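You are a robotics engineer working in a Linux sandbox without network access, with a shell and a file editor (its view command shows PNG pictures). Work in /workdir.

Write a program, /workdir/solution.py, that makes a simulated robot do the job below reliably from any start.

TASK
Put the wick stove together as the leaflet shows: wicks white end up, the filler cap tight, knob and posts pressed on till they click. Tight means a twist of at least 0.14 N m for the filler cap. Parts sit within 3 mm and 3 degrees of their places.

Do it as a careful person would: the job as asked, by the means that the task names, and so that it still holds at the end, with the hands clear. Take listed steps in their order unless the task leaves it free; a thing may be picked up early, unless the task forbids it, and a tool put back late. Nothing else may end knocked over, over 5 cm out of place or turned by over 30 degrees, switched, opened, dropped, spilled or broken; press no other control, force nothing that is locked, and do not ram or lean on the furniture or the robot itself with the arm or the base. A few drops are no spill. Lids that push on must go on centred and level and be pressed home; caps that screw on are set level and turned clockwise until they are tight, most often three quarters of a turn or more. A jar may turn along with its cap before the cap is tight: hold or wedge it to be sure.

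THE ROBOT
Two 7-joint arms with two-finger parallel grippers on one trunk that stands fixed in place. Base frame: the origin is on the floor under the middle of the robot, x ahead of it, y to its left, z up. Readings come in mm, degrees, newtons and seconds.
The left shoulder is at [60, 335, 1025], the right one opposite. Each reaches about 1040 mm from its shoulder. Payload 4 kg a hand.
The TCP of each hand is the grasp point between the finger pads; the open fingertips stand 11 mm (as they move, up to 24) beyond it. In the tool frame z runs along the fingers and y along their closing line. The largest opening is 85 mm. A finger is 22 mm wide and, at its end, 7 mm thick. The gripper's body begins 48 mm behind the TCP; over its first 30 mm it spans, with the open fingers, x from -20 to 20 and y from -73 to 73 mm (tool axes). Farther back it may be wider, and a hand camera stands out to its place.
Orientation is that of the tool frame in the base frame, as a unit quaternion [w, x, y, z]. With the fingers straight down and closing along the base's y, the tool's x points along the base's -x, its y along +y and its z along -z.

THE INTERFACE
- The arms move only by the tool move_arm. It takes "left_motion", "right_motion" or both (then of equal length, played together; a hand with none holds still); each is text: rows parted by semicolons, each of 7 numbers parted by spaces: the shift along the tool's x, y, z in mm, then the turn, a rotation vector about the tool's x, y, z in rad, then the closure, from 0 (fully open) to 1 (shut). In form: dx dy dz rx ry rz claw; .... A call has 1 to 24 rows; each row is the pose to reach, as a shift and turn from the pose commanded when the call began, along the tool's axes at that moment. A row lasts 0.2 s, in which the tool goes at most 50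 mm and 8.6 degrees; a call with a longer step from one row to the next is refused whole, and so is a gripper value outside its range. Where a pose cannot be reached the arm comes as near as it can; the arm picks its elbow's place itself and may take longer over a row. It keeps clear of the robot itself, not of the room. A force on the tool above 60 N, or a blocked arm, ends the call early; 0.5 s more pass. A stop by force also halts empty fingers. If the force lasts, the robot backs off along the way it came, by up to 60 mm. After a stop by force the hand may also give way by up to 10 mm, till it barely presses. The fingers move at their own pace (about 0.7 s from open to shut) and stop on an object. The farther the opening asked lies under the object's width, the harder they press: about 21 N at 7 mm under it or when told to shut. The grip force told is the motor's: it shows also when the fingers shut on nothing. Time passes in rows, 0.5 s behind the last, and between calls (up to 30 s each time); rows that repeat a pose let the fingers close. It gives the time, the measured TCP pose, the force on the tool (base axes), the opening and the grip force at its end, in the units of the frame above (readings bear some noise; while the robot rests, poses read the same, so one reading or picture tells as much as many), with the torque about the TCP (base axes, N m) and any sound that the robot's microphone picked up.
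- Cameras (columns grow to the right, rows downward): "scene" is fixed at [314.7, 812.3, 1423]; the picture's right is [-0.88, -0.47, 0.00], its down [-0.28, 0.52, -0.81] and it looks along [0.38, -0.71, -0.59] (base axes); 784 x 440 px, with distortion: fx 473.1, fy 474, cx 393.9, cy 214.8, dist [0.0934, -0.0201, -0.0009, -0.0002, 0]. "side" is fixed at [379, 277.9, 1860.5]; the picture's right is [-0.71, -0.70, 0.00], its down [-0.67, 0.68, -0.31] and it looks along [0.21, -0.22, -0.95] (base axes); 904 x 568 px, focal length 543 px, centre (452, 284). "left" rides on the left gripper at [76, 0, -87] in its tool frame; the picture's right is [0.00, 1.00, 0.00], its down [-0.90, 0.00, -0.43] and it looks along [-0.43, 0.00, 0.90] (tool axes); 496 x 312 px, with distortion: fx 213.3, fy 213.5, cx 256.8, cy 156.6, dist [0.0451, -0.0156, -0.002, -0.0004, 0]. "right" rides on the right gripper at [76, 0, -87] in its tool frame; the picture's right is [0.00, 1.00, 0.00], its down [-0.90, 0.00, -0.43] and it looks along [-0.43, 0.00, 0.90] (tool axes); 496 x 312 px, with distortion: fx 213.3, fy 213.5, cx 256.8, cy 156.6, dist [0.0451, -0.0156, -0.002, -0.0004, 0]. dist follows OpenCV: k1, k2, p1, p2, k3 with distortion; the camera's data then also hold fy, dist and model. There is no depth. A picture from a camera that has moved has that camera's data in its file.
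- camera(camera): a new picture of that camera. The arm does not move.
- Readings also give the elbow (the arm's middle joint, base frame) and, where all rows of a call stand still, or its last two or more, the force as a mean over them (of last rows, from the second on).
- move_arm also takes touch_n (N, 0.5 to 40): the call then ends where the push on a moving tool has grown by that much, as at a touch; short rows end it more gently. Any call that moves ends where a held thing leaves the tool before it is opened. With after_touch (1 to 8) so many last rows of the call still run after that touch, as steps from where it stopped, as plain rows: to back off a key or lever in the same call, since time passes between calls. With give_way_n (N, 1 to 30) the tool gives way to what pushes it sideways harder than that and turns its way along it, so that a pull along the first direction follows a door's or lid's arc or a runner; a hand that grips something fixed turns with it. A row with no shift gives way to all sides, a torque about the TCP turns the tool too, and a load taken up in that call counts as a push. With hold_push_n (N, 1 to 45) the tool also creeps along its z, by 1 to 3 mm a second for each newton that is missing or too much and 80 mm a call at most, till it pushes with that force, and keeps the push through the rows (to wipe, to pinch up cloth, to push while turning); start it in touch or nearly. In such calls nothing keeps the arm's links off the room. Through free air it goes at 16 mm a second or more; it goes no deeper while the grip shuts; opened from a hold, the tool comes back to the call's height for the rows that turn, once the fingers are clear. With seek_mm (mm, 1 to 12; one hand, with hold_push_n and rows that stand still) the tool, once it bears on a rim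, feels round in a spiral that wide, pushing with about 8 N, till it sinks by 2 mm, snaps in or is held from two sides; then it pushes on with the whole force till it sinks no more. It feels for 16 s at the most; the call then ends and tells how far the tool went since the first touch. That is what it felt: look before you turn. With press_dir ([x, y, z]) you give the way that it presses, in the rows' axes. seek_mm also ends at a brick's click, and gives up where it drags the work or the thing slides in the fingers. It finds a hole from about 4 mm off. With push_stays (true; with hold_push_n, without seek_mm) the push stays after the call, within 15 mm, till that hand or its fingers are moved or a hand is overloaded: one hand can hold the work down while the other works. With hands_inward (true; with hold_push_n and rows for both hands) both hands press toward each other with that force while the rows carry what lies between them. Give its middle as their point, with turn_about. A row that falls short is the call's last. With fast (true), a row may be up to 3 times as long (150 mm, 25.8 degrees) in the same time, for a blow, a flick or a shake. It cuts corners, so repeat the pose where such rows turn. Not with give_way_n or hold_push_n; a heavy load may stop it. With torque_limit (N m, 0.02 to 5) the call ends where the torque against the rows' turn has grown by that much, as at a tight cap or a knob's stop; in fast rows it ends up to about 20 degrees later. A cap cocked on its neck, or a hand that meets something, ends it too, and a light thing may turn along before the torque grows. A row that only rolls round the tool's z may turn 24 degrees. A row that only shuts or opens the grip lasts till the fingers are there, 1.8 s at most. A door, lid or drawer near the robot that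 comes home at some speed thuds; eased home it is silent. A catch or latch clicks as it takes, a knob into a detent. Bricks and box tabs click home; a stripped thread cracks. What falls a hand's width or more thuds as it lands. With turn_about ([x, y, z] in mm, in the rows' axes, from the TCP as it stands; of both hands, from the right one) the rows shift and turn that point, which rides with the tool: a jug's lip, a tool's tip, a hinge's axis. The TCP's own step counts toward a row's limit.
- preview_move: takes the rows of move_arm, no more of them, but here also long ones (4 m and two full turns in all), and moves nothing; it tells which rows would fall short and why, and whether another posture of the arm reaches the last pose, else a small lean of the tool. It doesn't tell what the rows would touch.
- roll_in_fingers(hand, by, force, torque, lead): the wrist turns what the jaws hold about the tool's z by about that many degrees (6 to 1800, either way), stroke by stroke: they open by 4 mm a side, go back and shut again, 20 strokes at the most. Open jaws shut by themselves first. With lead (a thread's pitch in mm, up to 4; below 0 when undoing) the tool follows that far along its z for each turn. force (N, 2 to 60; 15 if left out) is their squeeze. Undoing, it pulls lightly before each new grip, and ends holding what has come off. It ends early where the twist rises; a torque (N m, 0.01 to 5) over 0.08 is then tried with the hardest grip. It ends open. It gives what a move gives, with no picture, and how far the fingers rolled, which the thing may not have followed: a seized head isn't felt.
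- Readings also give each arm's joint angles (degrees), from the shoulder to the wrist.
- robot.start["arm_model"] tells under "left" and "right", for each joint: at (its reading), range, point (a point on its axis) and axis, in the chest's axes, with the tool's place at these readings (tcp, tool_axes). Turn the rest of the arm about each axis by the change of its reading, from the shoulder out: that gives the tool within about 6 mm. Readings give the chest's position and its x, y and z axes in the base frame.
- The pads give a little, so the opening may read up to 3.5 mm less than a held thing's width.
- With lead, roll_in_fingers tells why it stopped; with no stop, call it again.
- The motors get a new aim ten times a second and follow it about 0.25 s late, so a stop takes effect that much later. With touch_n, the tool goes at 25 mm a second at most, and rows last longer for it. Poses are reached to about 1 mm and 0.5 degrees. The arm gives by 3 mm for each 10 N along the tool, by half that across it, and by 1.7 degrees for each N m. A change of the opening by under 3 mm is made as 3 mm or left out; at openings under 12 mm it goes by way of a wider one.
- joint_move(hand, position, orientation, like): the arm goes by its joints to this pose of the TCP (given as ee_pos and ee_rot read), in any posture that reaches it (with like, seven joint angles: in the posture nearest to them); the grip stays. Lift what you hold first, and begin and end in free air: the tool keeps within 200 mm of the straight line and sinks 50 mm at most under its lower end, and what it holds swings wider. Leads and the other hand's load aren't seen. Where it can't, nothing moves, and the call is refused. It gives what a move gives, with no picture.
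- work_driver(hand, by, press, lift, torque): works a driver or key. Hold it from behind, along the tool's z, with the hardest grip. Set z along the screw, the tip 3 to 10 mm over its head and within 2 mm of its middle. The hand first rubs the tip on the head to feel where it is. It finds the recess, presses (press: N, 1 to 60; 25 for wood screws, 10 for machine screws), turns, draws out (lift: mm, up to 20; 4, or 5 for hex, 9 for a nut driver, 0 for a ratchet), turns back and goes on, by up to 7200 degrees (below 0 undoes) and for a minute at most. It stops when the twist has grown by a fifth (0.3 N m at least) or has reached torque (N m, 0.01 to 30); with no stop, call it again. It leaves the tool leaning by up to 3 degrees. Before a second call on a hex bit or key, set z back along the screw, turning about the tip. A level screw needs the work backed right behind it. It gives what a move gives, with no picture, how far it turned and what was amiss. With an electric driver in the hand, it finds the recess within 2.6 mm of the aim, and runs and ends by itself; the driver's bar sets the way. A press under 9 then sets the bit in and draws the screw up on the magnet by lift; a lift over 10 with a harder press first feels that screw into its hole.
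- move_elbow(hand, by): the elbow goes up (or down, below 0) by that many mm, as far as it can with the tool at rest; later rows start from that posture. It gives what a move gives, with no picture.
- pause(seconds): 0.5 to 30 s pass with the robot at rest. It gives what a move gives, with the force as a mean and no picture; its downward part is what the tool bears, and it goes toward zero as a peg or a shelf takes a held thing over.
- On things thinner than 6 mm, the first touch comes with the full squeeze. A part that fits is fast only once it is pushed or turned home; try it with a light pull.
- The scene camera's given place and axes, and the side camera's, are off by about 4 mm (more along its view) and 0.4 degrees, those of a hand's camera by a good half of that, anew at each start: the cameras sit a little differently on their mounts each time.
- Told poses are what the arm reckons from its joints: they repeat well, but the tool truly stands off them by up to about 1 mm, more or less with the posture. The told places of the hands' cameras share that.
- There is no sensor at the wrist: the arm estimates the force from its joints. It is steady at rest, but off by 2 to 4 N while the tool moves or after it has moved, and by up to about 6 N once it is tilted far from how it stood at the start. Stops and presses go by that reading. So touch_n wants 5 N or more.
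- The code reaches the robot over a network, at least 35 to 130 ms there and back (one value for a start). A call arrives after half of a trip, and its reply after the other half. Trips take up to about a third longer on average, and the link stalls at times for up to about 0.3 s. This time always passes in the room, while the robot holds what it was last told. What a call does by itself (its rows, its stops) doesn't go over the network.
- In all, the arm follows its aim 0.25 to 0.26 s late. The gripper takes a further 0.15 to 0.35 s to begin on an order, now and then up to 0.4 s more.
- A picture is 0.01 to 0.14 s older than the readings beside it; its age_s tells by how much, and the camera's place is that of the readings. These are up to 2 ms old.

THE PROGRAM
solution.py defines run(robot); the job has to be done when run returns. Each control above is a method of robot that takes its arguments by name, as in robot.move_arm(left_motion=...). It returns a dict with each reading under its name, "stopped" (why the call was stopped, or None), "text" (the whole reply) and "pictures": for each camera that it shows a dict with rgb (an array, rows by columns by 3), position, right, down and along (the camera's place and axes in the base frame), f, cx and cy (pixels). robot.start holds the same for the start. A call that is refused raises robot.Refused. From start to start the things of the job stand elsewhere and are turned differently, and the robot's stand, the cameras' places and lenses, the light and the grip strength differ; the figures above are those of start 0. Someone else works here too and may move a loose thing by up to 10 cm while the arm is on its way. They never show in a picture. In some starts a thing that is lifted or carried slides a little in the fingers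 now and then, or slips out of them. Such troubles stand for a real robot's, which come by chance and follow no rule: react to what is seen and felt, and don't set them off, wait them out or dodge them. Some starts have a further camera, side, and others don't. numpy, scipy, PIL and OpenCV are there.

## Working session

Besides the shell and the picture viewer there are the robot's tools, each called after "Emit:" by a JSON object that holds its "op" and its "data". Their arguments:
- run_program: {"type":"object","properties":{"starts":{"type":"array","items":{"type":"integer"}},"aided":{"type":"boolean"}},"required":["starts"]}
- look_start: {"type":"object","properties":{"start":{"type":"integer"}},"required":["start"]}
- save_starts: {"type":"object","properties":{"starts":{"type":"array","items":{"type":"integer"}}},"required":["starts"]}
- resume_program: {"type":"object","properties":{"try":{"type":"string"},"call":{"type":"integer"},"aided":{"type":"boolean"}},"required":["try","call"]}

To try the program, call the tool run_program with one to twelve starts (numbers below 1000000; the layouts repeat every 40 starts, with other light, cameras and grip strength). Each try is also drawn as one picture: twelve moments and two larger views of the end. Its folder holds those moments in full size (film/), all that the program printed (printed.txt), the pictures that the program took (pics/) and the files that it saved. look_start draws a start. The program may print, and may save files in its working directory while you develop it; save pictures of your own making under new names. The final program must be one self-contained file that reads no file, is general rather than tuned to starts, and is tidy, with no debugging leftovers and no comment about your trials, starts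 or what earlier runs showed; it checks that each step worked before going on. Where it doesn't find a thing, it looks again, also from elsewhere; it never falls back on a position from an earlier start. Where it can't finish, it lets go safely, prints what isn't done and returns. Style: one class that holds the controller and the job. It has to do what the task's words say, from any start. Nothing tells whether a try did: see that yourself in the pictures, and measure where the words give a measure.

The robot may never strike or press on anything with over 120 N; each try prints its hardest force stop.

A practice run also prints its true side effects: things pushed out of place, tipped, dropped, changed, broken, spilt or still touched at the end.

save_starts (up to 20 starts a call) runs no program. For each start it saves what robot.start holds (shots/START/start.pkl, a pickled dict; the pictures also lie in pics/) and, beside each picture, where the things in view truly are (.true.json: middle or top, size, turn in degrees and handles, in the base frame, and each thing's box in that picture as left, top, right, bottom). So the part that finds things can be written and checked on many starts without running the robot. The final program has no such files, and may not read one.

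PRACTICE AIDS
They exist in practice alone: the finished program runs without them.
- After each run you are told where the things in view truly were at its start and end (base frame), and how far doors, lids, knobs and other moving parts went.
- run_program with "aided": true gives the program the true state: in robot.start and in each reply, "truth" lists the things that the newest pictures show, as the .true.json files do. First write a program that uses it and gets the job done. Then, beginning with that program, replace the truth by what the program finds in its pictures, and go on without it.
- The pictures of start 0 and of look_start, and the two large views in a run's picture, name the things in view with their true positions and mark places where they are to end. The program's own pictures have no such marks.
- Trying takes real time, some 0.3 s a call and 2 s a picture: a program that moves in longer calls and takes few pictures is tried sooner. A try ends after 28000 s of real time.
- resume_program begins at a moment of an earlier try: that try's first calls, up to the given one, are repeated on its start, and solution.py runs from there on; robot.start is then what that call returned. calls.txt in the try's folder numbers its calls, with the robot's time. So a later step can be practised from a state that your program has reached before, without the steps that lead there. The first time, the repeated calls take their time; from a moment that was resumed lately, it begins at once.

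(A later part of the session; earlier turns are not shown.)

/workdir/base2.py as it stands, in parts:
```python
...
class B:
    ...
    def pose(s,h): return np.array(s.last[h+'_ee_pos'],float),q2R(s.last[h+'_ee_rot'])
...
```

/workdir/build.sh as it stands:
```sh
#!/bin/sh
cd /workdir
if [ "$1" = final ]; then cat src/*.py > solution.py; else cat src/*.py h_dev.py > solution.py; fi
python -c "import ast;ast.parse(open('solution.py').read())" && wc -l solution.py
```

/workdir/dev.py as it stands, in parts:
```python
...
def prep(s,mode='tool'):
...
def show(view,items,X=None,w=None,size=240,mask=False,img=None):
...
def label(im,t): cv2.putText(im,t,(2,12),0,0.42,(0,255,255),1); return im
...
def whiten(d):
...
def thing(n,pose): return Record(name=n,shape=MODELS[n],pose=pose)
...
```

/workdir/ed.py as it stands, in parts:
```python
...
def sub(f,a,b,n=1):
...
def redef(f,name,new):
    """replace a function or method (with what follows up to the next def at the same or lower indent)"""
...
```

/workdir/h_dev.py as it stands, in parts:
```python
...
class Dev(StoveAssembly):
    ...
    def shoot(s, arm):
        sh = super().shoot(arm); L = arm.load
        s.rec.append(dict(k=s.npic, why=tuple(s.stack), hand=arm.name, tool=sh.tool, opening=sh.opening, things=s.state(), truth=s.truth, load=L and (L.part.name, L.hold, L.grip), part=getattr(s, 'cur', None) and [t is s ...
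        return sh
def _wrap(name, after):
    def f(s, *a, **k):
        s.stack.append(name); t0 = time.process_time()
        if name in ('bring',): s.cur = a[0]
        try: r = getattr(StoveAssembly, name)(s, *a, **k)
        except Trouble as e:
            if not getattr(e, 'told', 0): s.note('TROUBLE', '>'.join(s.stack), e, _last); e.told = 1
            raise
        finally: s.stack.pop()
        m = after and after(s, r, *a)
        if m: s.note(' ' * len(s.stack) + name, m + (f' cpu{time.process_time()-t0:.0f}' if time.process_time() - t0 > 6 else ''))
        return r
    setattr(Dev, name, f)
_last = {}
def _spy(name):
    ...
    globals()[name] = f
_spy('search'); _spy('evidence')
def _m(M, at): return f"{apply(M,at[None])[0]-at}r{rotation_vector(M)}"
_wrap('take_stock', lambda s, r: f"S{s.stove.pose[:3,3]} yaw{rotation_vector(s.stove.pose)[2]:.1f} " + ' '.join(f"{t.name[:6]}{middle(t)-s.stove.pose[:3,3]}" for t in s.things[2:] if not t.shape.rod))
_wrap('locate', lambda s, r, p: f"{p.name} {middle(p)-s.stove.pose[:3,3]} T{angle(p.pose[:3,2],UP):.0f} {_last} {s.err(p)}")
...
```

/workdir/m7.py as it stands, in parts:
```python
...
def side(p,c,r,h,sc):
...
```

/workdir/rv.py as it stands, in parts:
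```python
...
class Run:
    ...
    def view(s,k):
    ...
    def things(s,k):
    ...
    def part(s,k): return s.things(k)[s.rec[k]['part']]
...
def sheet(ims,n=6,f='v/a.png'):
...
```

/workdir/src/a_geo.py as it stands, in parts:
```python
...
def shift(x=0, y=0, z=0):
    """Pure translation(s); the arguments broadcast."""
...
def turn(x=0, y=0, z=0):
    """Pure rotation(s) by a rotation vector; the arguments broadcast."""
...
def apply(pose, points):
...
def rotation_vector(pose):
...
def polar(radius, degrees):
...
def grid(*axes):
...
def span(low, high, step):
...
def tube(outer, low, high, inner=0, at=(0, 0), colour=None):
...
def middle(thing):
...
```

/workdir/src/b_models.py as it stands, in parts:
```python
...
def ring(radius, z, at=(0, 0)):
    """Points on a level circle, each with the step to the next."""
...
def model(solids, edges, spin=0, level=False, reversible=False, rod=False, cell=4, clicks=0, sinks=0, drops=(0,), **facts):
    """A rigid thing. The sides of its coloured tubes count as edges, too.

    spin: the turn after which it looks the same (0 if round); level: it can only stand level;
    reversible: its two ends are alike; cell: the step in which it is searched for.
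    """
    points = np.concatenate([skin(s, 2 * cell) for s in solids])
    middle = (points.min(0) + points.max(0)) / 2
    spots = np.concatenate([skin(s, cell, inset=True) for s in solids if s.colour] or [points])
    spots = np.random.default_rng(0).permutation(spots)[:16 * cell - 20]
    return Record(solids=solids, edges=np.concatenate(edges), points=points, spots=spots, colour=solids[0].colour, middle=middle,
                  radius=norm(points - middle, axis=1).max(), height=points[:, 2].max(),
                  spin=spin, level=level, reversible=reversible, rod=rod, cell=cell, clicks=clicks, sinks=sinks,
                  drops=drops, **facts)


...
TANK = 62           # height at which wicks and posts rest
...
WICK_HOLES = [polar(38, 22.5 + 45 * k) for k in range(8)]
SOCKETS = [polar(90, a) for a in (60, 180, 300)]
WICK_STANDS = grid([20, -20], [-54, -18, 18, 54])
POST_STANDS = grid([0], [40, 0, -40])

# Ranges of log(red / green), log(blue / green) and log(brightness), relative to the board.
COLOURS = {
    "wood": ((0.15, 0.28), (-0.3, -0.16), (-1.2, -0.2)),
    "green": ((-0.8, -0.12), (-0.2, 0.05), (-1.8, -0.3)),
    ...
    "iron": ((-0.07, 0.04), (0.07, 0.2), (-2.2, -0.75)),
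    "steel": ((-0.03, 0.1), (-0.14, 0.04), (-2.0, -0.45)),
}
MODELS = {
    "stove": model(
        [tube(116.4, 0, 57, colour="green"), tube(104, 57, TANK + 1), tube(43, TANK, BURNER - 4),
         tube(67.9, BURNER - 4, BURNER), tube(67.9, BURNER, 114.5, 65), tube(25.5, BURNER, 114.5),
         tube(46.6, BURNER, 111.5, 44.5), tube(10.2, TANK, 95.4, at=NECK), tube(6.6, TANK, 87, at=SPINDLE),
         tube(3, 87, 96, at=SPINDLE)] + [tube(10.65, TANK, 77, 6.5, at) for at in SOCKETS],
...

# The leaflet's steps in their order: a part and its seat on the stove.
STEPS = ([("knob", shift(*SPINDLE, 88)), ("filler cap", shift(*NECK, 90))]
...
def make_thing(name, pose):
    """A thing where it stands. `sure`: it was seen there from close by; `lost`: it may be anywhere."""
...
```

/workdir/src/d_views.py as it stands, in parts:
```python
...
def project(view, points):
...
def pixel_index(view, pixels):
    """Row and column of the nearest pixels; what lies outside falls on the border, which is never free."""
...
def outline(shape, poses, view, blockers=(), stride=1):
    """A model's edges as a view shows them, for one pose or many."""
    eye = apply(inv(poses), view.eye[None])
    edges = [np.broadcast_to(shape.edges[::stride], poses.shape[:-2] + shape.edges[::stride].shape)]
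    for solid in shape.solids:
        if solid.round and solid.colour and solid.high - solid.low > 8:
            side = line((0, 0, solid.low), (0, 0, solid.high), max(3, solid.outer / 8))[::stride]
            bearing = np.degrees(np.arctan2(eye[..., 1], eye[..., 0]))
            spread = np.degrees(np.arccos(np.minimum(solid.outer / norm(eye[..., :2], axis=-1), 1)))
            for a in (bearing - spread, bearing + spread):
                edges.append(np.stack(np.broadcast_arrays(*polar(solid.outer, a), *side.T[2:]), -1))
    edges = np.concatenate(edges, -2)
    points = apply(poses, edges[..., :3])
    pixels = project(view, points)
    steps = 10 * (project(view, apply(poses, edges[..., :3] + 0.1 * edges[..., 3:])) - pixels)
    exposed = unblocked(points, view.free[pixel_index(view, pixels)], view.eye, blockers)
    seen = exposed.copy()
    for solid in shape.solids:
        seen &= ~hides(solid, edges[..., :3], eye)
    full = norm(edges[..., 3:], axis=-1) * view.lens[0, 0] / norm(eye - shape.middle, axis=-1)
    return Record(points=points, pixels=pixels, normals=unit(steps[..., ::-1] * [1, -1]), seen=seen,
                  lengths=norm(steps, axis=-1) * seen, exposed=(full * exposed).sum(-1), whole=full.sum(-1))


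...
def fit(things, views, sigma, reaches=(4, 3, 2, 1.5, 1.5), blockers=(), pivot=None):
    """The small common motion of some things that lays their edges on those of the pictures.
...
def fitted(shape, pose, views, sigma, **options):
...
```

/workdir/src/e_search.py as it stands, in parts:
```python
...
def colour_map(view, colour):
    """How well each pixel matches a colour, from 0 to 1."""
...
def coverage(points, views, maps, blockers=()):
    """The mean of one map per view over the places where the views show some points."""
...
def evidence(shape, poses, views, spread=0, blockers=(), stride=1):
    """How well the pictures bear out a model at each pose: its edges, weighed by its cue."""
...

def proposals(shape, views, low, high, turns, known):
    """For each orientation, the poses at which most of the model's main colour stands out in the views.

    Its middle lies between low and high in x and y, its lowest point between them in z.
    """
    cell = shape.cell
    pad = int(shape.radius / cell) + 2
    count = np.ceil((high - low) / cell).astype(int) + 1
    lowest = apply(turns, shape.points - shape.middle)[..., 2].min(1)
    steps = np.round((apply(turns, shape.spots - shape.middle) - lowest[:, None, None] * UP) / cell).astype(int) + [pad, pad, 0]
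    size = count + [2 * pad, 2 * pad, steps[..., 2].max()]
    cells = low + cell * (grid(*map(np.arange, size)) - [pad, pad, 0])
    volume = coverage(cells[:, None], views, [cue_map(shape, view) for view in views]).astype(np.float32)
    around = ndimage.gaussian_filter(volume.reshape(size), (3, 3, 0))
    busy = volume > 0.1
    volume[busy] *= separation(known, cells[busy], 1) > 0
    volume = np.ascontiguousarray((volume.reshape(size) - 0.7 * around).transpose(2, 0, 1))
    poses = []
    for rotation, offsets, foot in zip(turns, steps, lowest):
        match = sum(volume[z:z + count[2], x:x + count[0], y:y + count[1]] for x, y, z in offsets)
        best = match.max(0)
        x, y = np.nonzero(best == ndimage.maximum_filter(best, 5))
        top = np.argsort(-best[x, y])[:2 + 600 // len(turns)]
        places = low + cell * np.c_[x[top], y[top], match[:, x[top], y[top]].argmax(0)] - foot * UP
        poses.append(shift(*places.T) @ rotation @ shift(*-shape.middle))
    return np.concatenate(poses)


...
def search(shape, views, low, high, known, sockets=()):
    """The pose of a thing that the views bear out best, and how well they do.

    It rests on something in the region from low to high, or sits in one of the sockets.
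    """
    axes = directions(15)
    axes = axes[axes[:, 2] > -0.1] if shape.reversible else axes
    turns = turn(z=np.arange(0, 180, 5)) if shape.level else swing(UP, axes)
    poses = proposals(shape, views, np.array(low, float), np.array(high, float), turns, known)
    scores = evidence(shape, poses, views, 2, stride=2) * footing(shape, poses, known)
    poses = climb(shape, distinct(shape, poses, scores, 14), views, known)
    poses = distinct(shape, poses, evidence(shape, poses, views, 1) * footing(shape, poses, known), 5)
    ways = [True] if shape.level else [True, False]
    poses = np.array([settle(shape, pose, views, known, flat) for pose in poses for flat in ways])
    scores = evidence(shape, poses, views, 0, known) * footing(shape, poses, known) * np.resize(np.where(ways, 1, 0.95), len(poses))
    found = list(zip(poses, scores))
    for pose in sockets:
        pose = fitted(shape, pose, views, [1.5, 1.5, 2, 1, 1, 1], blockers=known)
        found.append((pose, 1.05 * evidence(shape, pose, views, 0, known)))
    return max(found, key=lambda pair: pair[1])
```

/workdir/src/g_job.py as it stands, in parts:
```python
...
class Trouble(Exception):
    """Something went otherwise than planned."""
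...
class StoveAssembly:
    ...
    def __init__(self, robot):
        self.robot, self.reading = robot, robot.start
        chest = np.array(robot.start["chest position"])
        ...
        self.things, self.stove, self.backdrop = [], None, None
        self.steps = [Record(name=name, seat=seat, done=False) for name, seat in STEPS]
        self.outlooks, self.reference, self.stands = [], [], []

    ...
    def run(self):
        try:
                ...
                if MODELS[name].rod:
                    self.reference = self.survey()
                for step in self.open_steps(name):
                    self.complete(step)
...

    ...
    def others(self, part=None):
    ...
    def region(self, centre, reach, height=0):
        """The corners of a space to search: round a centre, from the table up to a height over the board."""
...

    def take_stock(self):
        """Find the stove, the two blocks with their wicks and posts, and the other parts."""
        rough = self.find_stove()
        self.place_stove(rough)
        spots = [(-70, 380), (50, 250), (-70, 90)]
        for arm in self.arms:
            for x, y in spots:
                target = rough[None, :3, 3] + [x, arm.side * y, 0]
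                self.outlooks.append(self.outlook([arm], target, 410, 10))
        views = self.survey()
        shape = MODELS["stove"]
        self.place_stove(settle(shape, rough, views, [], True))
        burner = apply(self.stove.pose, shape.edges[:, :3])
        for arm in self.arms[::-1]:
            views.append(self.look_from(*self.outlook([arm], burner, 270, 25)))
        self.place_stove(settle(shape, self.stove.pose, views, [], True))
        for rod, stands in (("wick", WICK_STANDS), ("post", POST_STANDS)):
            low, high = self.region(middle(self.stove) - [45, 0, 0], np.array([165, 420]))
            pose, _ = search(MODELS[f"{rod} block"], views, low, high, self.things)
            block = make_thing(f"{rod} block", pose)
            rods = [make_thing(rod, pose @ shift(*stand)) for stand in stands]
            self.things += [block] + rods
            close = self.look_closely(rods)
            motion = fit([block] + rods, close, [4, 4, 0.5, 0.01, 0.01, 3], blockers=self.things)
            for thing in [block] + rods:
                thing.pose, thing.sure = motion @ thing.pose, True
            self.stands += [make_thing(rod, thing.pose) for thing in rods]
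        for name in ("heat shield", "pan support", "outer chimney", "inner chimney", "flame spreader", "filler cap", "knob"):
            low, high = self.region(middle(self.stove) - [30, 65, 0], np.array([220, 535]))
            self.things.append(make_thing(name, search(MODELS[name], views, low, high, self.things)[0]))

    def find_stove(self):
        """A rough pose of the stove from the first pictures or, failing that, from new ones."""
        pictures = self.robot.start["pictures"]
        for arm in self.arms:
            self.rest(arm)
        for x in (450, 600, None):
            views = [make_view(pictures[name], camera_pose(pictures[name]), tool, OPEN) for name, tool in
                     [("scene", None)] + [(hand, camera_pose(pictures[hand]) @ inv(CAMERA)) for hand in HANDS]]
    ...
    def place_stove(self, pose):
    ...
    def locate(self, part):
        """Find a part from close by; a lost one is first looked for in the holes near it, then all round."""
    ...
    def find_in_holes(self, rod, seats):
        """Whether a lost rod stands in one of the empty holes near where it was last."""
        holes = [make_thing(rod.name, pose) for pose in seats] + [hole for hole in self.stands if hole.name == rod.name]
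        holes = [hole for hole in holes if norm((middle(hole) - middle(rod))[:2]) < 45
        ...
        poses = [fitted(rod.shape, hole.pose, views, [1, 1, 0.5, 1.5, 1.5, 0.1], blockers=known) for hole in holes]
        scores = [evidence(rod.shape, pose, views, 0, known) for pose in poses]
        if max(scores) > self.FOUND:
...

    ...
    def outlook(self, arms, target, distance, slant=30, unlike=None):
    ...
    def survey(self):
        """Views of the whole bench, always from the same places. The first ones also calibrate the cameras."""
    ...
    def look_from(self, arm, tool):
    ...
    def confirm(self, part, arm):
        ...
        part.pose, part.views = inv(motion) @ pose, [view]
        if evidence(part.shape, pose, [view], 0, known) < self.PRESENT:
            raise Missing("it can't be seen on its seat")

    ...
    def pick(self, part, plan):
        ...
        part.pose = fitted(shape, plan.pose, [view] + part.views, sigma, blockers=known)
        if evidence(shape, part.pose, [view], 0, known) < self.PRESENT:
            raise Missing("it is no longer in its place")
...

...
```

View /workdir/v/a.png

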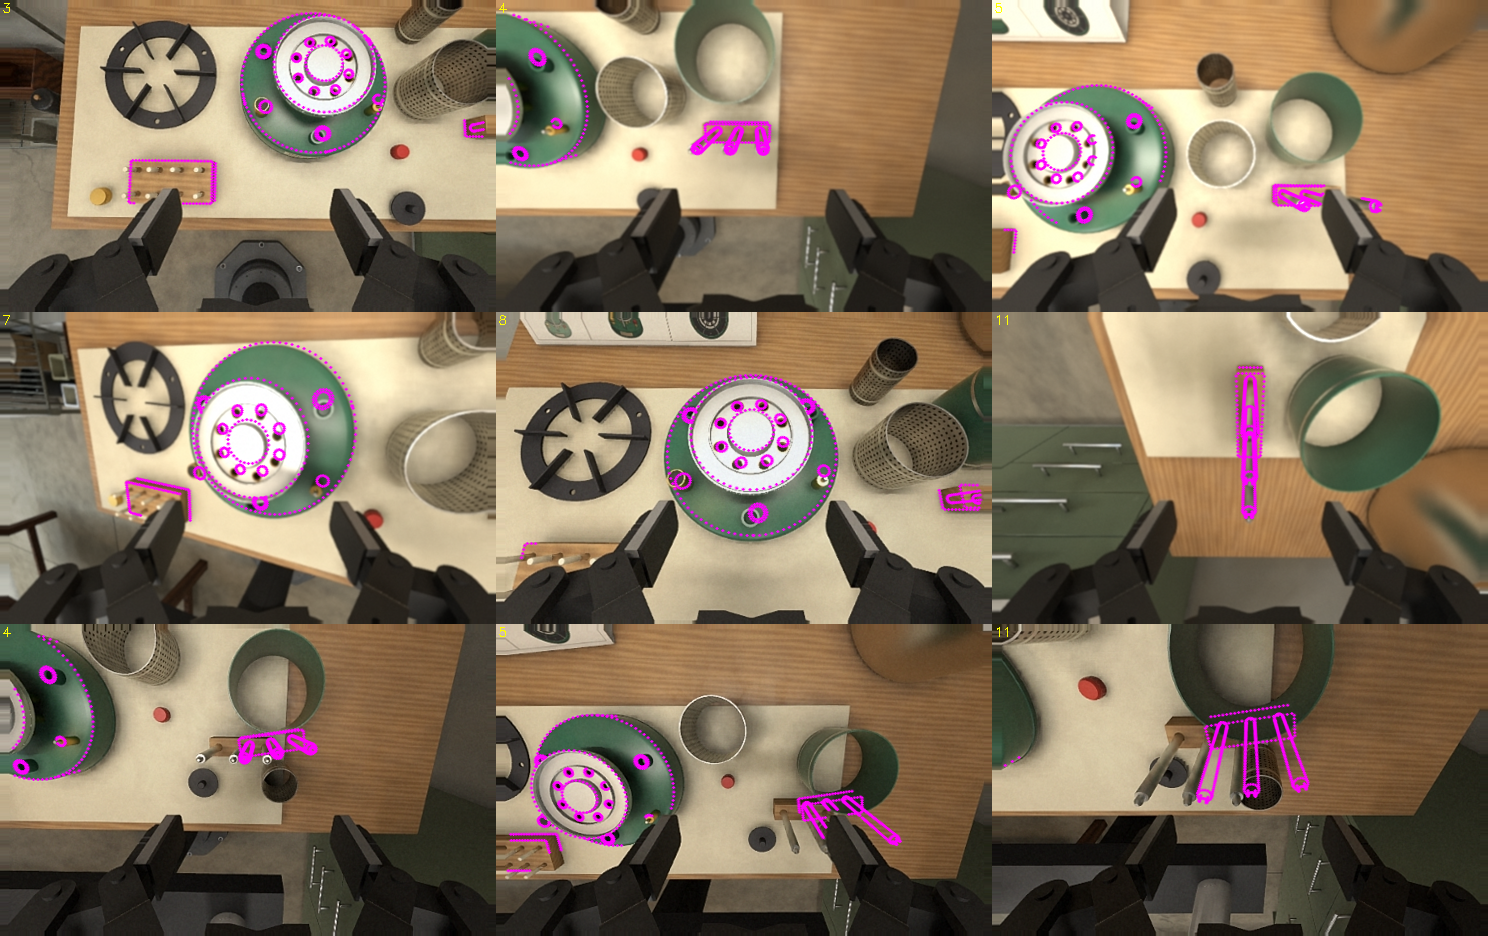

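```bash
cd /workdir; python - <<'E'
from ed import *
sub('d','''            bearing = np.degrees(np.arctan2(eye[..., 1], eye[..., 0]))
            spread = np.degrees(np.arccos(np.minimum(solid.outer / norm(eye[..., :2], axis=-1), 1)))
            for a in (bearing - spread, bearing + spread):
                edges.append(np.stack(np.broadcast_arrays(*polar(solid.outer, a), *side.T[2:]), -1))
''','''            x, y, _ = np.moveaxis(eye - solid.pose[:3, 3], -1, 0)
            bearing = np.degrees(np.arctan2(y, x))
            spread = np.degrees(np.arccos(np.minimum(solid.outer / np.hypot(x, y), 1)))
            for x, y in (polar(solid.outer, bearing - spread), polar(solid.outer, bearing + spread)):
                edges.append(np.stack(np.broadcast_arrays(x + solid.pose[0, 3], y + solid.pose[1, 3], *side.T[2:]), -1))
''')
sub('b','for s in solids if s.colour] or [points])','for s in solids if s.colour == solids[0].colour or rod])')
sub('b','''# The leaflet's steps''','''
def rack(block, rod, stands):
    """A block with a rod in each of its stands."""
    solids = [tube(s.outer, s.low, s.high, at=at, colour=s.colour) for at in stands for s in rod.solids]
    edges = [ring(s.outer, s.high, s.pose[:2, 3]) for s in solids]
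    return model(block.solids + solids, [block.edges] + edges, spin=180, level=True)


# The leaflet's steps''')
sub('e','turns = turn(z=np.arange(0, 180, 5)) if','turns = turn(z=np.arange(0, shape.spin, shape.spin / 36)) if')
E
cat > y1.py <<'E'
from rv import *
import sys,time
def sets():
    for tag in sys.argv[1:]:
        if '_' in tag:
            R=Run(tag); W=np.array([t['centre'] for k in (9,10) for t in R.rec[k]['truth'] if t['name']=='stove wick'])
            yield tag,[R.view(k) for k in range(1,9)],R.things(1)[0].pose,np.array([W[:,0].max()+140,W[:,1].max()-290,742])
        else:
            d=prep(int(tag)); whiten(d); S=np.r_[d['O']+[40,-20],742]
            yield tag,[v['view'] for v in d['shots'] if v['tag'] in('survey','stove') and v['phase']==0],shift(*S+[12,-8,-11])@turn(z=40),S
for tag,V,rough,S in sets():
    t0=time.time(); c=rough[:3,3]
    P,sc=search(MODELS['stove'],V,c-[40,40,24],c+[40,40,24],[]); out=f"{tag} {sc:.2f} {P[:3,3]-S} y{rotation_vector(P)[2]:.1f} {time.time()-t0:.0f}s"
    known=[make_thing('stove',P),make_thing('bench',shift(*P[:3,3]))]
    for n,st,at in(('wick',WICK_STANDS,(-160,236,0)),('post',POST_STANDS,(-60,-350,0))):
        t0=time.time(); B,sc=search(rack(MODELS[n+' block'],MODELS[n],st),V,P[:3,3]+[-210,-420,0],P[:3,3]+[120,420,0],known)
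        out+=f" | {sc:.2f} {B[:3,3]-S-at} y{(rotation_vector(B)[2]+90)%180-90:.1f} {time.time()-t0:.0f}s"
    print(out,flush=True)
E
export OMP_NUM_THREADS=1; (python y1.py 018_start19 018_start10 9 5 13 27 15 4 > v/o1 2>&1 &  python y1.py 018_start16 018_start1/ 33 31 12 38 22 > v/o2 2>&1; wait); cat v/o1 v/o2
```

```text
018_start19 0.51 [-0.8  -0.6   0.41] y-0.1 18s | 0.37 [0.56 0.59 0.45] y-0.2 33s | 0.16 [-77.89 573.28   0.6 ] y0.3 10s
018_start10 0.52 [0.19 0.26 0.49] y0.1 12s | 0.40 [0.18 0.19 0.41] y-0.2 30s | 0.17 [ -0.52 -40.81   0.48] y-1.1 11s
9 0.51 [ 0.09 -0.67  0.17] y0.0 10s | 0.41 [ 0.13 -1.41 -0.03] y0.1 25s | 0.34 [ 0.52 -0.86  0.09] y-0.3 8s
5 0.47 [0.22 0.21 0.8 ] y0.1 10s | 0.07 [  83.44 -651.01    0.64] y5.0 22s | 0.33 [0.35 0.89 0.73] y0.4 8s
13 0.49 [ 0.46 -0.32  1.82] y0.0 10s | 0.08 [  79.11 -659.5     1.92] y-3.2 19s | 0.17 [-79.54 594.89   1.97] y0.1 7s
27 0.50 [-1.07  0.21 -0.55] y0.0 10s | 0.42 [-0.23  0.51 -0.52] y-0.1 22s | 0.22 [-80.59 572.59  -0.73] y0.1 8s
15 0.48 [0.23 0.21 0.34] y-0.1 10s | 0.10 [  80.26 -610.64    0.39] y-0.7 22s | 0.31 [0.43 0.1  0.19] y-0.3 8s
4 0.50 [-0.32  0.3  -0.17] y-0.1 10s | 0.42 [ 0.17  1.09 -0.3 ] y-0.0 20s | 0.27 [-0.57  0.21 -0.01] y0.3 7s
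018_start16 0.53 [-0.33  0.13  1.9 ] y0.1 18s | 0.40 [ 0.32 -0.62  2.  ] y-0.1 33s | 0.13 [  6.79 -72.78   1.87] y9.5 10s
Traceback (most recent call last):
  File "/workdir/y1.py", line 11, in <module>
    for tag,V,rough,S in sets():
                         ~~~~^^
  File "/workdir/y1.py", line 6, in sets
    R=Run(tag); W=np.array([t['centre'] for k in (9,10) for t in R.rec[k]['truth'] if t['name']=='stove wick'])
  File "/workdir/rv.py", line 6, in __init__
    s.dir=sorted(glob.glob(f'runs/{tag}*'))[0]; s.d=pickle.load(open(s.dir+'/rec.pkl','rb'))
                                                                ~~~~^^^^^^^^^^^^^^^^^^^^^^^
NotADirectoryError: [Errno 20] Not a directory: 'runs/018_start1/calls.txt/rec.pkl'
```

```bash
cd /workdir; sed -i "s|s.dir=sorted(glob.glob(f'runs/{tag}\*'))\[0\]|s.dir=sorted(glob.glob(f'runs/{tag}')+glob.glob(f'runs/{tag}_*'))[0]|" rv.py; cat > y2.py <<'E'
from rv import *
import sys
src=open('y1.py').read(); exec(src[src.index('def sets'):src.index('for tag,V,rough')])
for tag,V,rough,S in sets():
    out=tag[-7:]+' '
    for n,at,pts in(('wick',(-160,236,0),grid([0,-31,31],span(-60,60,8),[25])),('post',(-60,-350,0),grid([-12,12],span(-50,50,6),[35]))):
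        for vs in (V[:len(V)//2],V[len(V)//2:]):
            c=[]
            for v in vs:
                i=pixel_index(v,project(v,S+at+pts)); r,g,b=np.log((v.image[i][v.free[i]]+8)/(v.white+8)).T; c+=list(np.c_[r-g,b-g,(r+g+b)/3])
            if len(c)>10: out+=f'{n[0]}{np.median(c,0)}'
    print(out)
E
python y2.py 018_start19 018_start10 018_start16 018_start1 9 5 13 27 15 4 33 31 12 38 22
```

```text
start19 w[ 0.18 -0.21 -0.42]w[ 0.17 -0.2  -0.37]p[ 0.17 -0.16 -0.56]p[ 0.16 -0.17 -0.42]
start10 w[ 0.17 -0.2  -0.43]w[ 0.18 -0.21 -0.46]p[ 0.16 -0.16 -0.5 ]p[ 0.18 -0.19 -0.55]
start16 w[ 0.19 -0.21 -0.46]w[ 0.18 -0.2  -0.44]p[ 0.15 -0.14 -0.46]p[ 0.15 -0.16 -0.47]
_start1 w[ 0.18 -0.19 -0.41]w[ 0.18 -0.21 -0.36]p[ 0.15 -0.11 -0.53]p[ 0.16 -0.16 -0.51]
9 w[ 0.17 -0.2  -0.38]w[ 0.16 -0.18 -0.4 ]p[ 0.19 -0.22 -0.53]p[ 0.18 -0.16 -0.58]
5 w[ 0.17 -0.2  -0.42]w[ 0.18 -0.22 -0.46]p[ 0.16 -0.2  -0.39]p[ 0.19 -0.19 -0.54]
13 w[ 0.19 -0.2  -0.35]w[ 0.18 -0.18 -0.36]p[ 0.02 -0.03 -0.65]p[ 0.18 -0.17 -0.62]
27 w[ 0.18 -0.2  -0.38]w[ 0.18 -0.21 -0.39]p[ 0.15 -0.17 -0.42]p[ 0.14 -0.14 -0.46]
15 w[ 0.18 -0.2  -0.34]w[ 0.16 -0.17 -0.46]p[ 0.16 -0.17 -0.36]p[ 0.17 -0.15 -0.54]
4 w[ 0.18 -0.2  -0.39]w[ 0.17 -0.18 -0.42]p[ 0.15 -0.13 -0.52]p[ 0.18 -0.16 -0.59]
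33 w[ 0.17 -0.22 -0.39]w[ 0.16 -0.21 -0.4 ]p[ 0.19 -0.24 -0.54]p[ 0.18 -0.16 -0.54]
31 w[ 0.17 -0.19 -0.35]w[ 0.18 -0.23 -0.42]p[ 0.16 -0.17 -0.35]p[ 0.18 -0.19 -0.47]
12 w[ 0.18 -0.19 -0.44]w[ 0.17 -0.2  -0.46]p[ 0.19 -0.21 -0.5 ]p[ 0.18 -0.15 -0.46]
38 w[ 0.18 -0.19 -0.32]w[ 0.17 -0.19 -0.38]p[ 0.13 -0.14 -0.59]p[ 0.18 -0.16 -0.65]
22 w[ 0.18 -0.19 -0.38]w[ 0.17 -0.2  -0.34]p[ 0.14 -0.12 -0.44]p[ 0.17 -0.14 -0.53]
```

```bash
cd /workdir; python - <<'E'
from ed import *
sub('b','"wood": ((0.15, 0.28), (-0.3, -0.16), (-1.2, -0.2))','"wood": ((0.13, 0.21), (-0.24, -0.12), (-1.0, -0.25))')
redef('b','rack','''
def rack(block, rod, stands):
    """A block with a rod in each of its stands."""
    radius, height = rod.solids[0].outer, rod.height
    return model(block.solids + [tube(radius, block.height, height, at=at, colour="steel") for at in stands],
                 [block.edges] + [ring(radius, height, at)[::2] for at in stands], spin=180, level=True)
''')
sub('y1.py',"V,P[:3,3]+[-210,-420,0],P[:3,3]+[120,420,0],known)","V[:6],P[:3,3]+[-200,-375,0],P[:3,3]+[110,375,0],known); known.append(make_thing(n+' block',B))")
sub('y1.py',"search(MODELS['stove'],V,","search(MODELS['stove'],V[:6],")
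E
export OMP_NUM_THREADS=1; (python y1.py 018_start19 018_start10 9 5 13 27 15 4 > v/o1 2>&1 &  python y1.py 018_start16 018_start1 33 31 12 38 22 > v/o2 2>&1; wait); cat v/o1 v/o2
```

```text
018_start19 0.50 [-0.87 -0.36  0.56] y-0.0 11s | 0.42 [0.38 0.57 0.53] y-0.2 8s | 0.30 [-1.01  0.93  0.49] y-0.5 4s
018_start10 0.52 [0.13 0.39 0.13] y0.0 10s | 0.44 [0.16 0.45 0.09] y-0.1 8s | 0.35 [-0.02 -0.76  0.05] y0.2 5s
9 0.51 [ 0.09 -0.67  0.17] y0.0 11s | 0.49 [ 0.1  -1.3  -0.13] y0.1 9s | 0.33 [ 0.6  -1.35  0.24] y-0.3 5s
5 0.47 [0.22 0.21 0.8 ] y0.1 10s | 0.47 [0.44 0.11 0.51] y0.0 7s | 0.33 [0.34 0.78 0.95] y0.5 4s
13 0.49 [ 0.46 -0.32  1.82] y0.0 11s | 0.49 [ 0.97 -1.04  2.06] y-0.0 8s | 0.22 [ 0.24 -0.35  1.65] y0.2 4s
27 0.50 [-1.07  0.21 -0.55] y0.0 10s | 0.47 [-0.25  0.58 -0.62] y-0.1 7s | 0.29 [-1.08  0.57 -0.55] y0.3 4s
15 0.48 [0.23 0.21 0.34] y-0.1 10s | 0.46 [0.71 0.38 0.17] y0.0 7s | 0.34 [0.45 0.17 0.16] y-0.3 4s
4 0.50 [-0.32  0.3  -0.17] y-0.1 10s | 0.45 [ 0.07  1.18 -0.54] y-0.1 8s | 0.26 [-0.79  0.03 -0.31] y0.4 4s
018_start16 0.53 [-0.35  0.15  1.98] y0.1 10s | 0.43 [ 0.3  -0.24  1.87] y-0.2 8s | 0.29 [0.1  1.45 2.18] y-0.0 4s
018_start1 0.54 [-0.82 -0.05  1.11] y0.0 10s | 0.47 [-0.35 -0.44  0.86] y0.0 8s | 0.31 [-0.92  0.68  0.95] y-0.2 4s
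33 0.48 [ 0.32 -0.48  0.58] y0.2 12s | 0.43 [ 1.2  -1.45  0.47] y0.1 9s | 0.33 [ 1.25 -0.4   0.59] y-0.2 4s
31 0.43 [0.34 0.66 2.32] y-0.2 10s | 0.36 [-0.37  1.26  2.38] y-0.0 7s | 0.30 [-0.    1.37  2.08] y-0.0 4s
12 0.52 [0.27 0.53 1.48] y-0.1 10s | 0.54 [1.64 0.6  1.44] y-0.2 9s | 0.34 [0.28 1.97 1.52] y-0.2 5s
38 0.48 [ 0.17  1.29 -0.41] y-0.0 10s | 0.50 [ 0.84  1.14 -0.16] y-0.3 8s | 0.24 [ 0.36  1.15 -0.37] y-0.1 4s
22 0.45 [0.46 0.38 1.11] y-0.3 10s | 0.39 [0.7  0.2  0.94] y-0.0 7s | 0.25 [0.9  1.12 1.13] y-3.3 4s
```

```bash
cd /workdir; cat > y3.py <<'E'
from rv import *
import sys
ims=[]
for tag in sys.argv[1:]:
    R=Run(tag); out=tag+' '; ab=[]
    for k,r in R.rec.items():
        if r['why'][-1]=='confirm' and R.part(k).name=='wick':
            T=R.things(k); p=T[r['part']]; known=[t for t in T if t is not p and not t.lost]; v=R.view(k)
            M=fit([T[0]]+[t for t in T if t.seated],[v],[1.2,1.2,.4,.1,.1,.3],blockers=T)
            def sc(P):
                P=fitted(p.shape,M@P,[v],[1,1,1,1,1,.5],blockers=known); return evidence(p.shape,P,[v],0,known)
            s=sc(p.pose); out+=f'{s:.2f} '
            E=[T[0].pose@shift(*h,TANK) for h in WICK_HOLES]; ab+=[sc(P) for P in E if min(norm((t.pose-P)[:3,3]) for t in T if t.name=='wick')>10][:2]
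            ims.append(label(show(v,[],p.pose[:3,3]+[0,0,54],60,190),f'{k} {s:.2f}'))
    print(out,'absent',np.sort(ab))
sheet(ims,8)
E
python y3.py 018_start1 018_start10 018_start16; grep -n -B3 -A8 "slipped" runs/018_start1/log.txt | cut -c1-160
```

```text
018_start1 0.14 0.13 0.12 0.14 0.15 0.13 0.11 0.09  absent [0.   0.02 0.03 0.03 0.04 0.04 0.05 0.06 0.06 0.06 0.08 0.08 0.17]
018_start10 0.12 0.14 0.15 0.17 0.17 0.16 0.18 0.12  absent [0.   0.01 0.02 0.04 0.04 0.04 0.05 0.05 0.06 0.06 0.07 0.08 0.13]
018_start16 0.13 0.17 0.15 0.17 0.13 0.11 0.14 0.12  absent [0.   0.   0.04 0.05 0.07 0.07 0.13 0.14 0.14 0.16 0.16 0.17 0.17]
23-170/32  plan wick right c1.2 w7.6/23.6 pitch15 at[-0.  -3.9 69.6] drop10
24-176/33  pick ev0.24 moved[-0.8  0.6 -0. ] w8.0 f27.9 err[-0.5  0.4  1. ] T0/0
25-177/33    ! ['stopped in row 5 (right hand): the held thing left the tool']
26:177/33 TROUBLE bring>insert>travel it slipped out of the fingers {'s': 0.28, 'ev': 0.24}
27-184/35   find_in_holes True {'s': 0.28, 'ev': 0.27}
28-184/35  locate wick [-139.4  181.9   31.7] T0 {'s': 0.28, 'ev': 0.27} err[-0.2 -0.1  0.7] T0/0
29-184/35  plan wick right c1.2 w7.6/23.6 pitch15 at[-0.  -3.9 69.6] drop10
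30-191/36  pick ev0.23 moved[-0.1  0.5 -0.3] w8.0 f27.9 err[-0.3  0.2  0.4] T0/0
31-194/37    sight hold[-0.4 -0.2  0.3]r[ 0.2 -0.7  0. ] err[-0.2 -0.4  0.3] T1/0
32-197/38   register [-0.1  0.2 -0.2]r[ 0.  0. -0.] err[-0.5  0.3 -0.2] T1/1
33-200/38    tap False z71.4 F[1.1, -2.1, -1.7]
34-203/39  confirm ev0.14 misfit0.19 err[-0.2  0.2  1. ] T0/0
```

View /workdir/v/a.png

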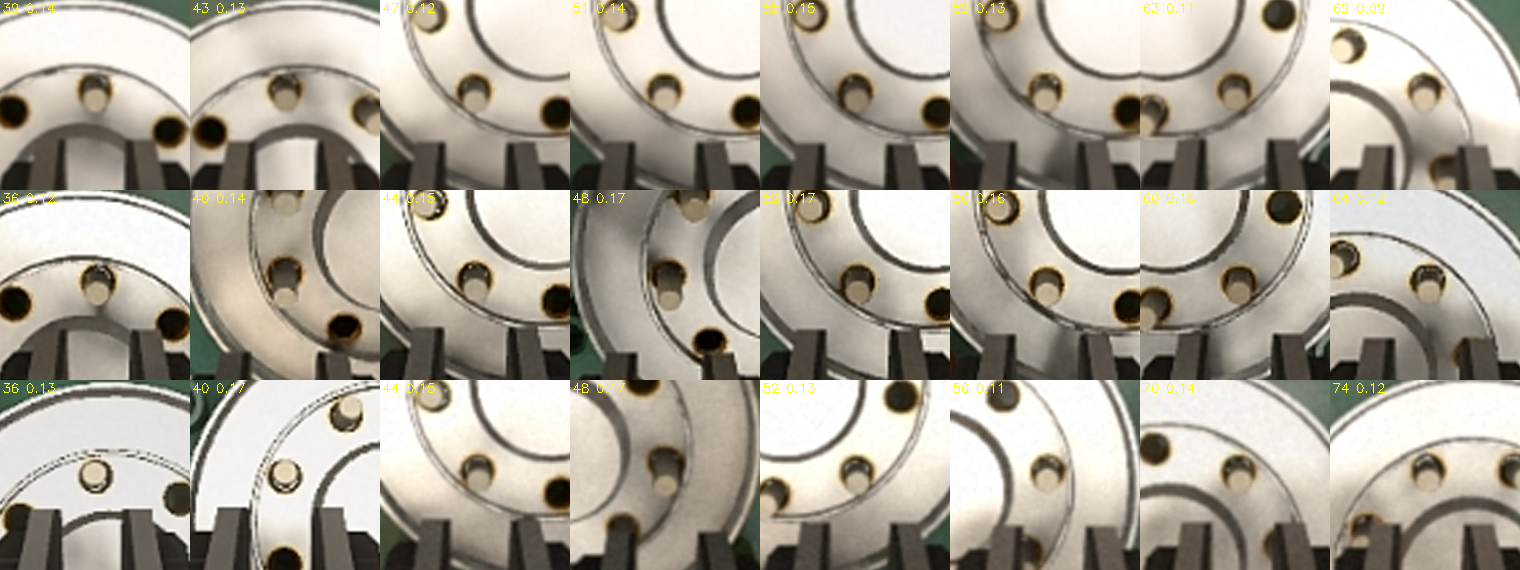

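```bash
cd /workdir; cat > y4.py <<'E'
from rv import *
import sys
face=np.c_[grid([-2,0,2],[-2,0,2]),np.full(9,64)]
def col(v,P):
    i=pixel_index(v,project(v,apply(P,face))); r,g,b=np.log((v.image[i]+8)/(v.white+8)).T; return np.median(np.c_[r-g,b-g,(r+g+b)/3],0)
for tag in sys.argv[1:]:
    R=Run(tag); C={'confirm':[],'pick':[],'absent':[]}
    for k,r in R.rec.items():
        if r['why'][-1] in C and R.part(k).name=='wick':
            T=R.things(k); p=T[r['part']]; known=[t for t in T if t is not p and not t.lost]; v=R.view(k)
            f=lambda P:fitted(p.shape,P,[v],[1,1,1,1,1,.5],blockers=known)
            C[r['why'][-1]].append(col(v,f(p.pose)))
            E=[T[0].pose@shift(*h,TANK) for h in WICK_HOLES]
            if r['why'][-1]=='confirm': C['absent']+=[np.r_[col(v,f(P)),evidence(p.shape,f(P),[v],0,known)] for P in E if min(norm((t.pose-P)[:3,3]) for t in T if t.name=='wick')>10][:2]
    for n in('confirm','pick'): print(tag,n,np.min(C[n],0),np.max(C[n],0))
    print([str(a) for a in C['absent'] if a[3]>0.055])
E
python y4.py 018_start1 018_start10 018_start16; grep -h find_in_holes runs/018*/log.txt | head -5
```

```text
018_start1 confirm [-0.02 -0.03 -0.36] [0.02 0.04 0.04]
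018_start1 pick [ 0.   -0.04 -0.26] [ 0.03  0.01 -0.13]
['[ 0.12 -0.47 -1.16  0.06]', '[ 0.08 -0.15 -0.68  0.08]', '[ 0.12 -0.42 -1.02  0.07]', '[ 0.07 -0.15 -0.39  0.06]', '[ 0.02 -0.19 -1.34  0.18]']
018_start10 confirm [-0.01 -0.06 -0.32] [ 0.03  0.02 -0.01]
018_start10 pick [-0.02 -0.05 -0.49] [ 0.03  0.03 -0.18]
['[ 0.33 -0.57 -1.64  0.07]', '[-0.06  0.11  0.13  0.06]', '[ 0.21 -0.57 -1.74  0.08]', '[ 0.14 -0.23 -1.27  0.07]', '[ 0.26 -0.74 -2.17  0.12]', '[ 0.13 -0.57 -1.14  0.08]', '[-0.03 -0.13 -1.42  0.15]']
018_start16 confirm [-0.03  0.   -0.23] [0.   0.04 0.16]
018_start16 pick [-0.02 -0.04 -0.17] [ 0.04  0.04 -0.02]
['[ 0.   -0.24 -2.13  0.13]', '[ 0.21 -0.51 -1.25  0.06]', '[ 0.08 -0.19 -0.82  0.07]', '[-0.01 -0.17 -1.53  0.19]', '[ 0.02 -0.13 -1.35  0.16]', '[ 0.01 -0.03 -0.95  0.16]', '[ 0.03 -0.19 -1.31  0.14]']
184/35   find_in_holes True {'s': 0.28, 'ev': 0.27}
315/65   find_in_holes True {'s': 0.28, 'ev': 0.05}
337/71   find_in_holes True {'s': 0.28, 'ev': 0.24}
451/104   find_in_holes False {'s': 0.38, 'ev': 0.03}
481/115   find_in_holes False {'s': 0.03, 'ev': 0.07}
```

```bash
cd /workdir; python - <<'E'
from ed import *
sub('b','    "steel": (','    "cotton": ((-0.03, 0.05), (-0.07, 0.05), (-0.55, 0.4)),\n    "steel": (')
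sub('b','''WICK_STANDS = grid([20, -20], [-54, -18, 18, 54])
POST_STANDS = grid([0], [40, 0, -40])
''','''STANDS = {"wick": grid([20, -20], [-54, -18, 18, 54]), "post": grid([0], [40, 0, -40])}      # in the two blocks
''')
redef('b','rack','''
def rack(rod):
    """The model of a block with a rod in each of its stands."""
    block, radius, height = MODELS[f"{rod} block"], MODELS[rod].solids[0].outer, MODELS[rod].height
    return model(block.solids + [tube(radius, block.height, height, at=at, colour="steel") for at in STANDS[rod]],
                 [block.edges] + [ring(radius, height, at)[::2] for at in STANDS[rod]], spin=180, level=True)


MODELS.update({f"{rod} rack": rack(rod) for rod in STANDS})
''')
sub('b','''for rod in STANDS})


#''','''for rod in STANDS})

#''')
sub('e','def proposals(','''def presence(shape, pose, views, known):
    """How well close views bear out a thing at one pose. A wick in a hole differs from the hole by its white end."""
    score = evidence(shape, pose, views, 0, known)
    if shape.solids[-1].colour == "cotton":
        end = apply(pose, grid([-2, 0, 2], [-2, 0, 2], [shape.height]))
        score *= 0.6 + 1.6 * coverage(end, views, [colour_map(view, "cotton") for view in views], known)
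    return score


def proposals(''')
sub('g','evidence(rod.shape, pose, views, 0, known)','presence(rod.shape, pose, views, known)')
sub('g','evidence(part.shape, pose, [view], 0, known)','presence(part.shape, pose, [view], known)')
sub('g','evidence(shape, part.pose, [view], 0, known)','presence(shape, part.pose, [view], known)')
redef('g','take_stock','''
    def take_stock(self):
        """Find the stove, the two blocks with their wicks and posts, and the other parts."""
        self.place_stove(self.find_stove())
        shape, rough = self.stove.shape, self.stove.pose[:3, 3]
        for arm, (x, y) in product(self.arms, [(-70, 380), (50, 250), (-70, 90)]):
            self.outlooks.append(self.outlook([arm], rough[None] + [x, arm.side * y, 0], 410, 10))
        views = self.survey()
        self.place_stove(search(shape, views, rough - [40, 40, 24], rough + [40, 40, 24], [])[0])
        edges = apply(self.stove.pose, shape.edges[:, :3])
        close = [self.look_from(*self.outlook([arm], edges, 270, 25)) for arm in self.arms[::-1]]
        self.place_stove(fitted(shape, self.stove.pose, views + close, [3, 3, 3, 0.01, 0.01, 2]))
        if evidence(shape, self.stove.pose, close) < self.FOUND:
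            raise Trouble("the stove isn't where it seemed to be")
        for name in ("wick rack", "post rack", "heat shield", "pan support", "outer chimney", "inner chimney",
                     "flame spreader", "filler cap", "knob"):
            offset, reach = ((-45, 0), (155, 375)) if MODELS[name].level else ((-30, -65), (220, 535))
            low, high = self.region(middle(self.stove)[:2] + offset, np.array(reach))
            self.things.append(make_thing(name, search(MODELS[name], views, low, high, self.things)[0]))

    def find_rods(self, name):
        """Look closely at the block of wicks or posts, and keep views of the bench from before any of them is taken."""
        rack = next(thing for thing in self.things if thing.name == f"{name} rack")
        for _ in range(self.ATTEMPTS):
            try:
                self.locate(rack)
                break
            except Missing:
                rack.lost = True
        else:
            raise Trouble(f"the {name}s are nowhere to be seen")
        rods = [make_thing(name, rack.pose @ shift(*stand)) for stand in STANDS[name]]
        for rod in rods:
            rod.sure, rod.views = True, rack.views
        self.things = self.others(rack) + [make_thing(f"{name} block", rack.pose)] + rods
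        self.stands = [make_thing(name, rod.pose) for rod in rods]
        self.reference = self.survey()
''')
sub('g','''                    self.reference = self.survey()
                for step''','''                    self.find_rods(name)
                for step''')
sub('g','[hole for hole in self.stands if hole.name == rod.name]','self.stands')
sub('g','''        self.things = self.others(rack) + [make''','''        self.things = [thing for thing in self.things if thing is not rack] + [make''')
s=open('h_dev.py').read()
s=s.replace("_spy('evidence')","_spy('presence')").replace("_last = {}","_last = {'ev': 0}").replace("""part=getattr(s, 'cur', None) and [t is s.cur for t in s.things].index(True)""","part=[t is getattr(s, 'cur', None) for t in s.things + [getattr(s, 'cur', None)]].index(True)").replace("if name in ('bring',)","if name in ('bring', 'locate')").replace("""+ ' '.join(f"{t.name[:6]}{middle(t)-s.stove.pose[:3,3]}" for t in s.things[2:] if not t.shape.rod))""",")")
open('h_dev.py','w').write(s)
E
./build.sh
```

```text
1579 solution.py
```

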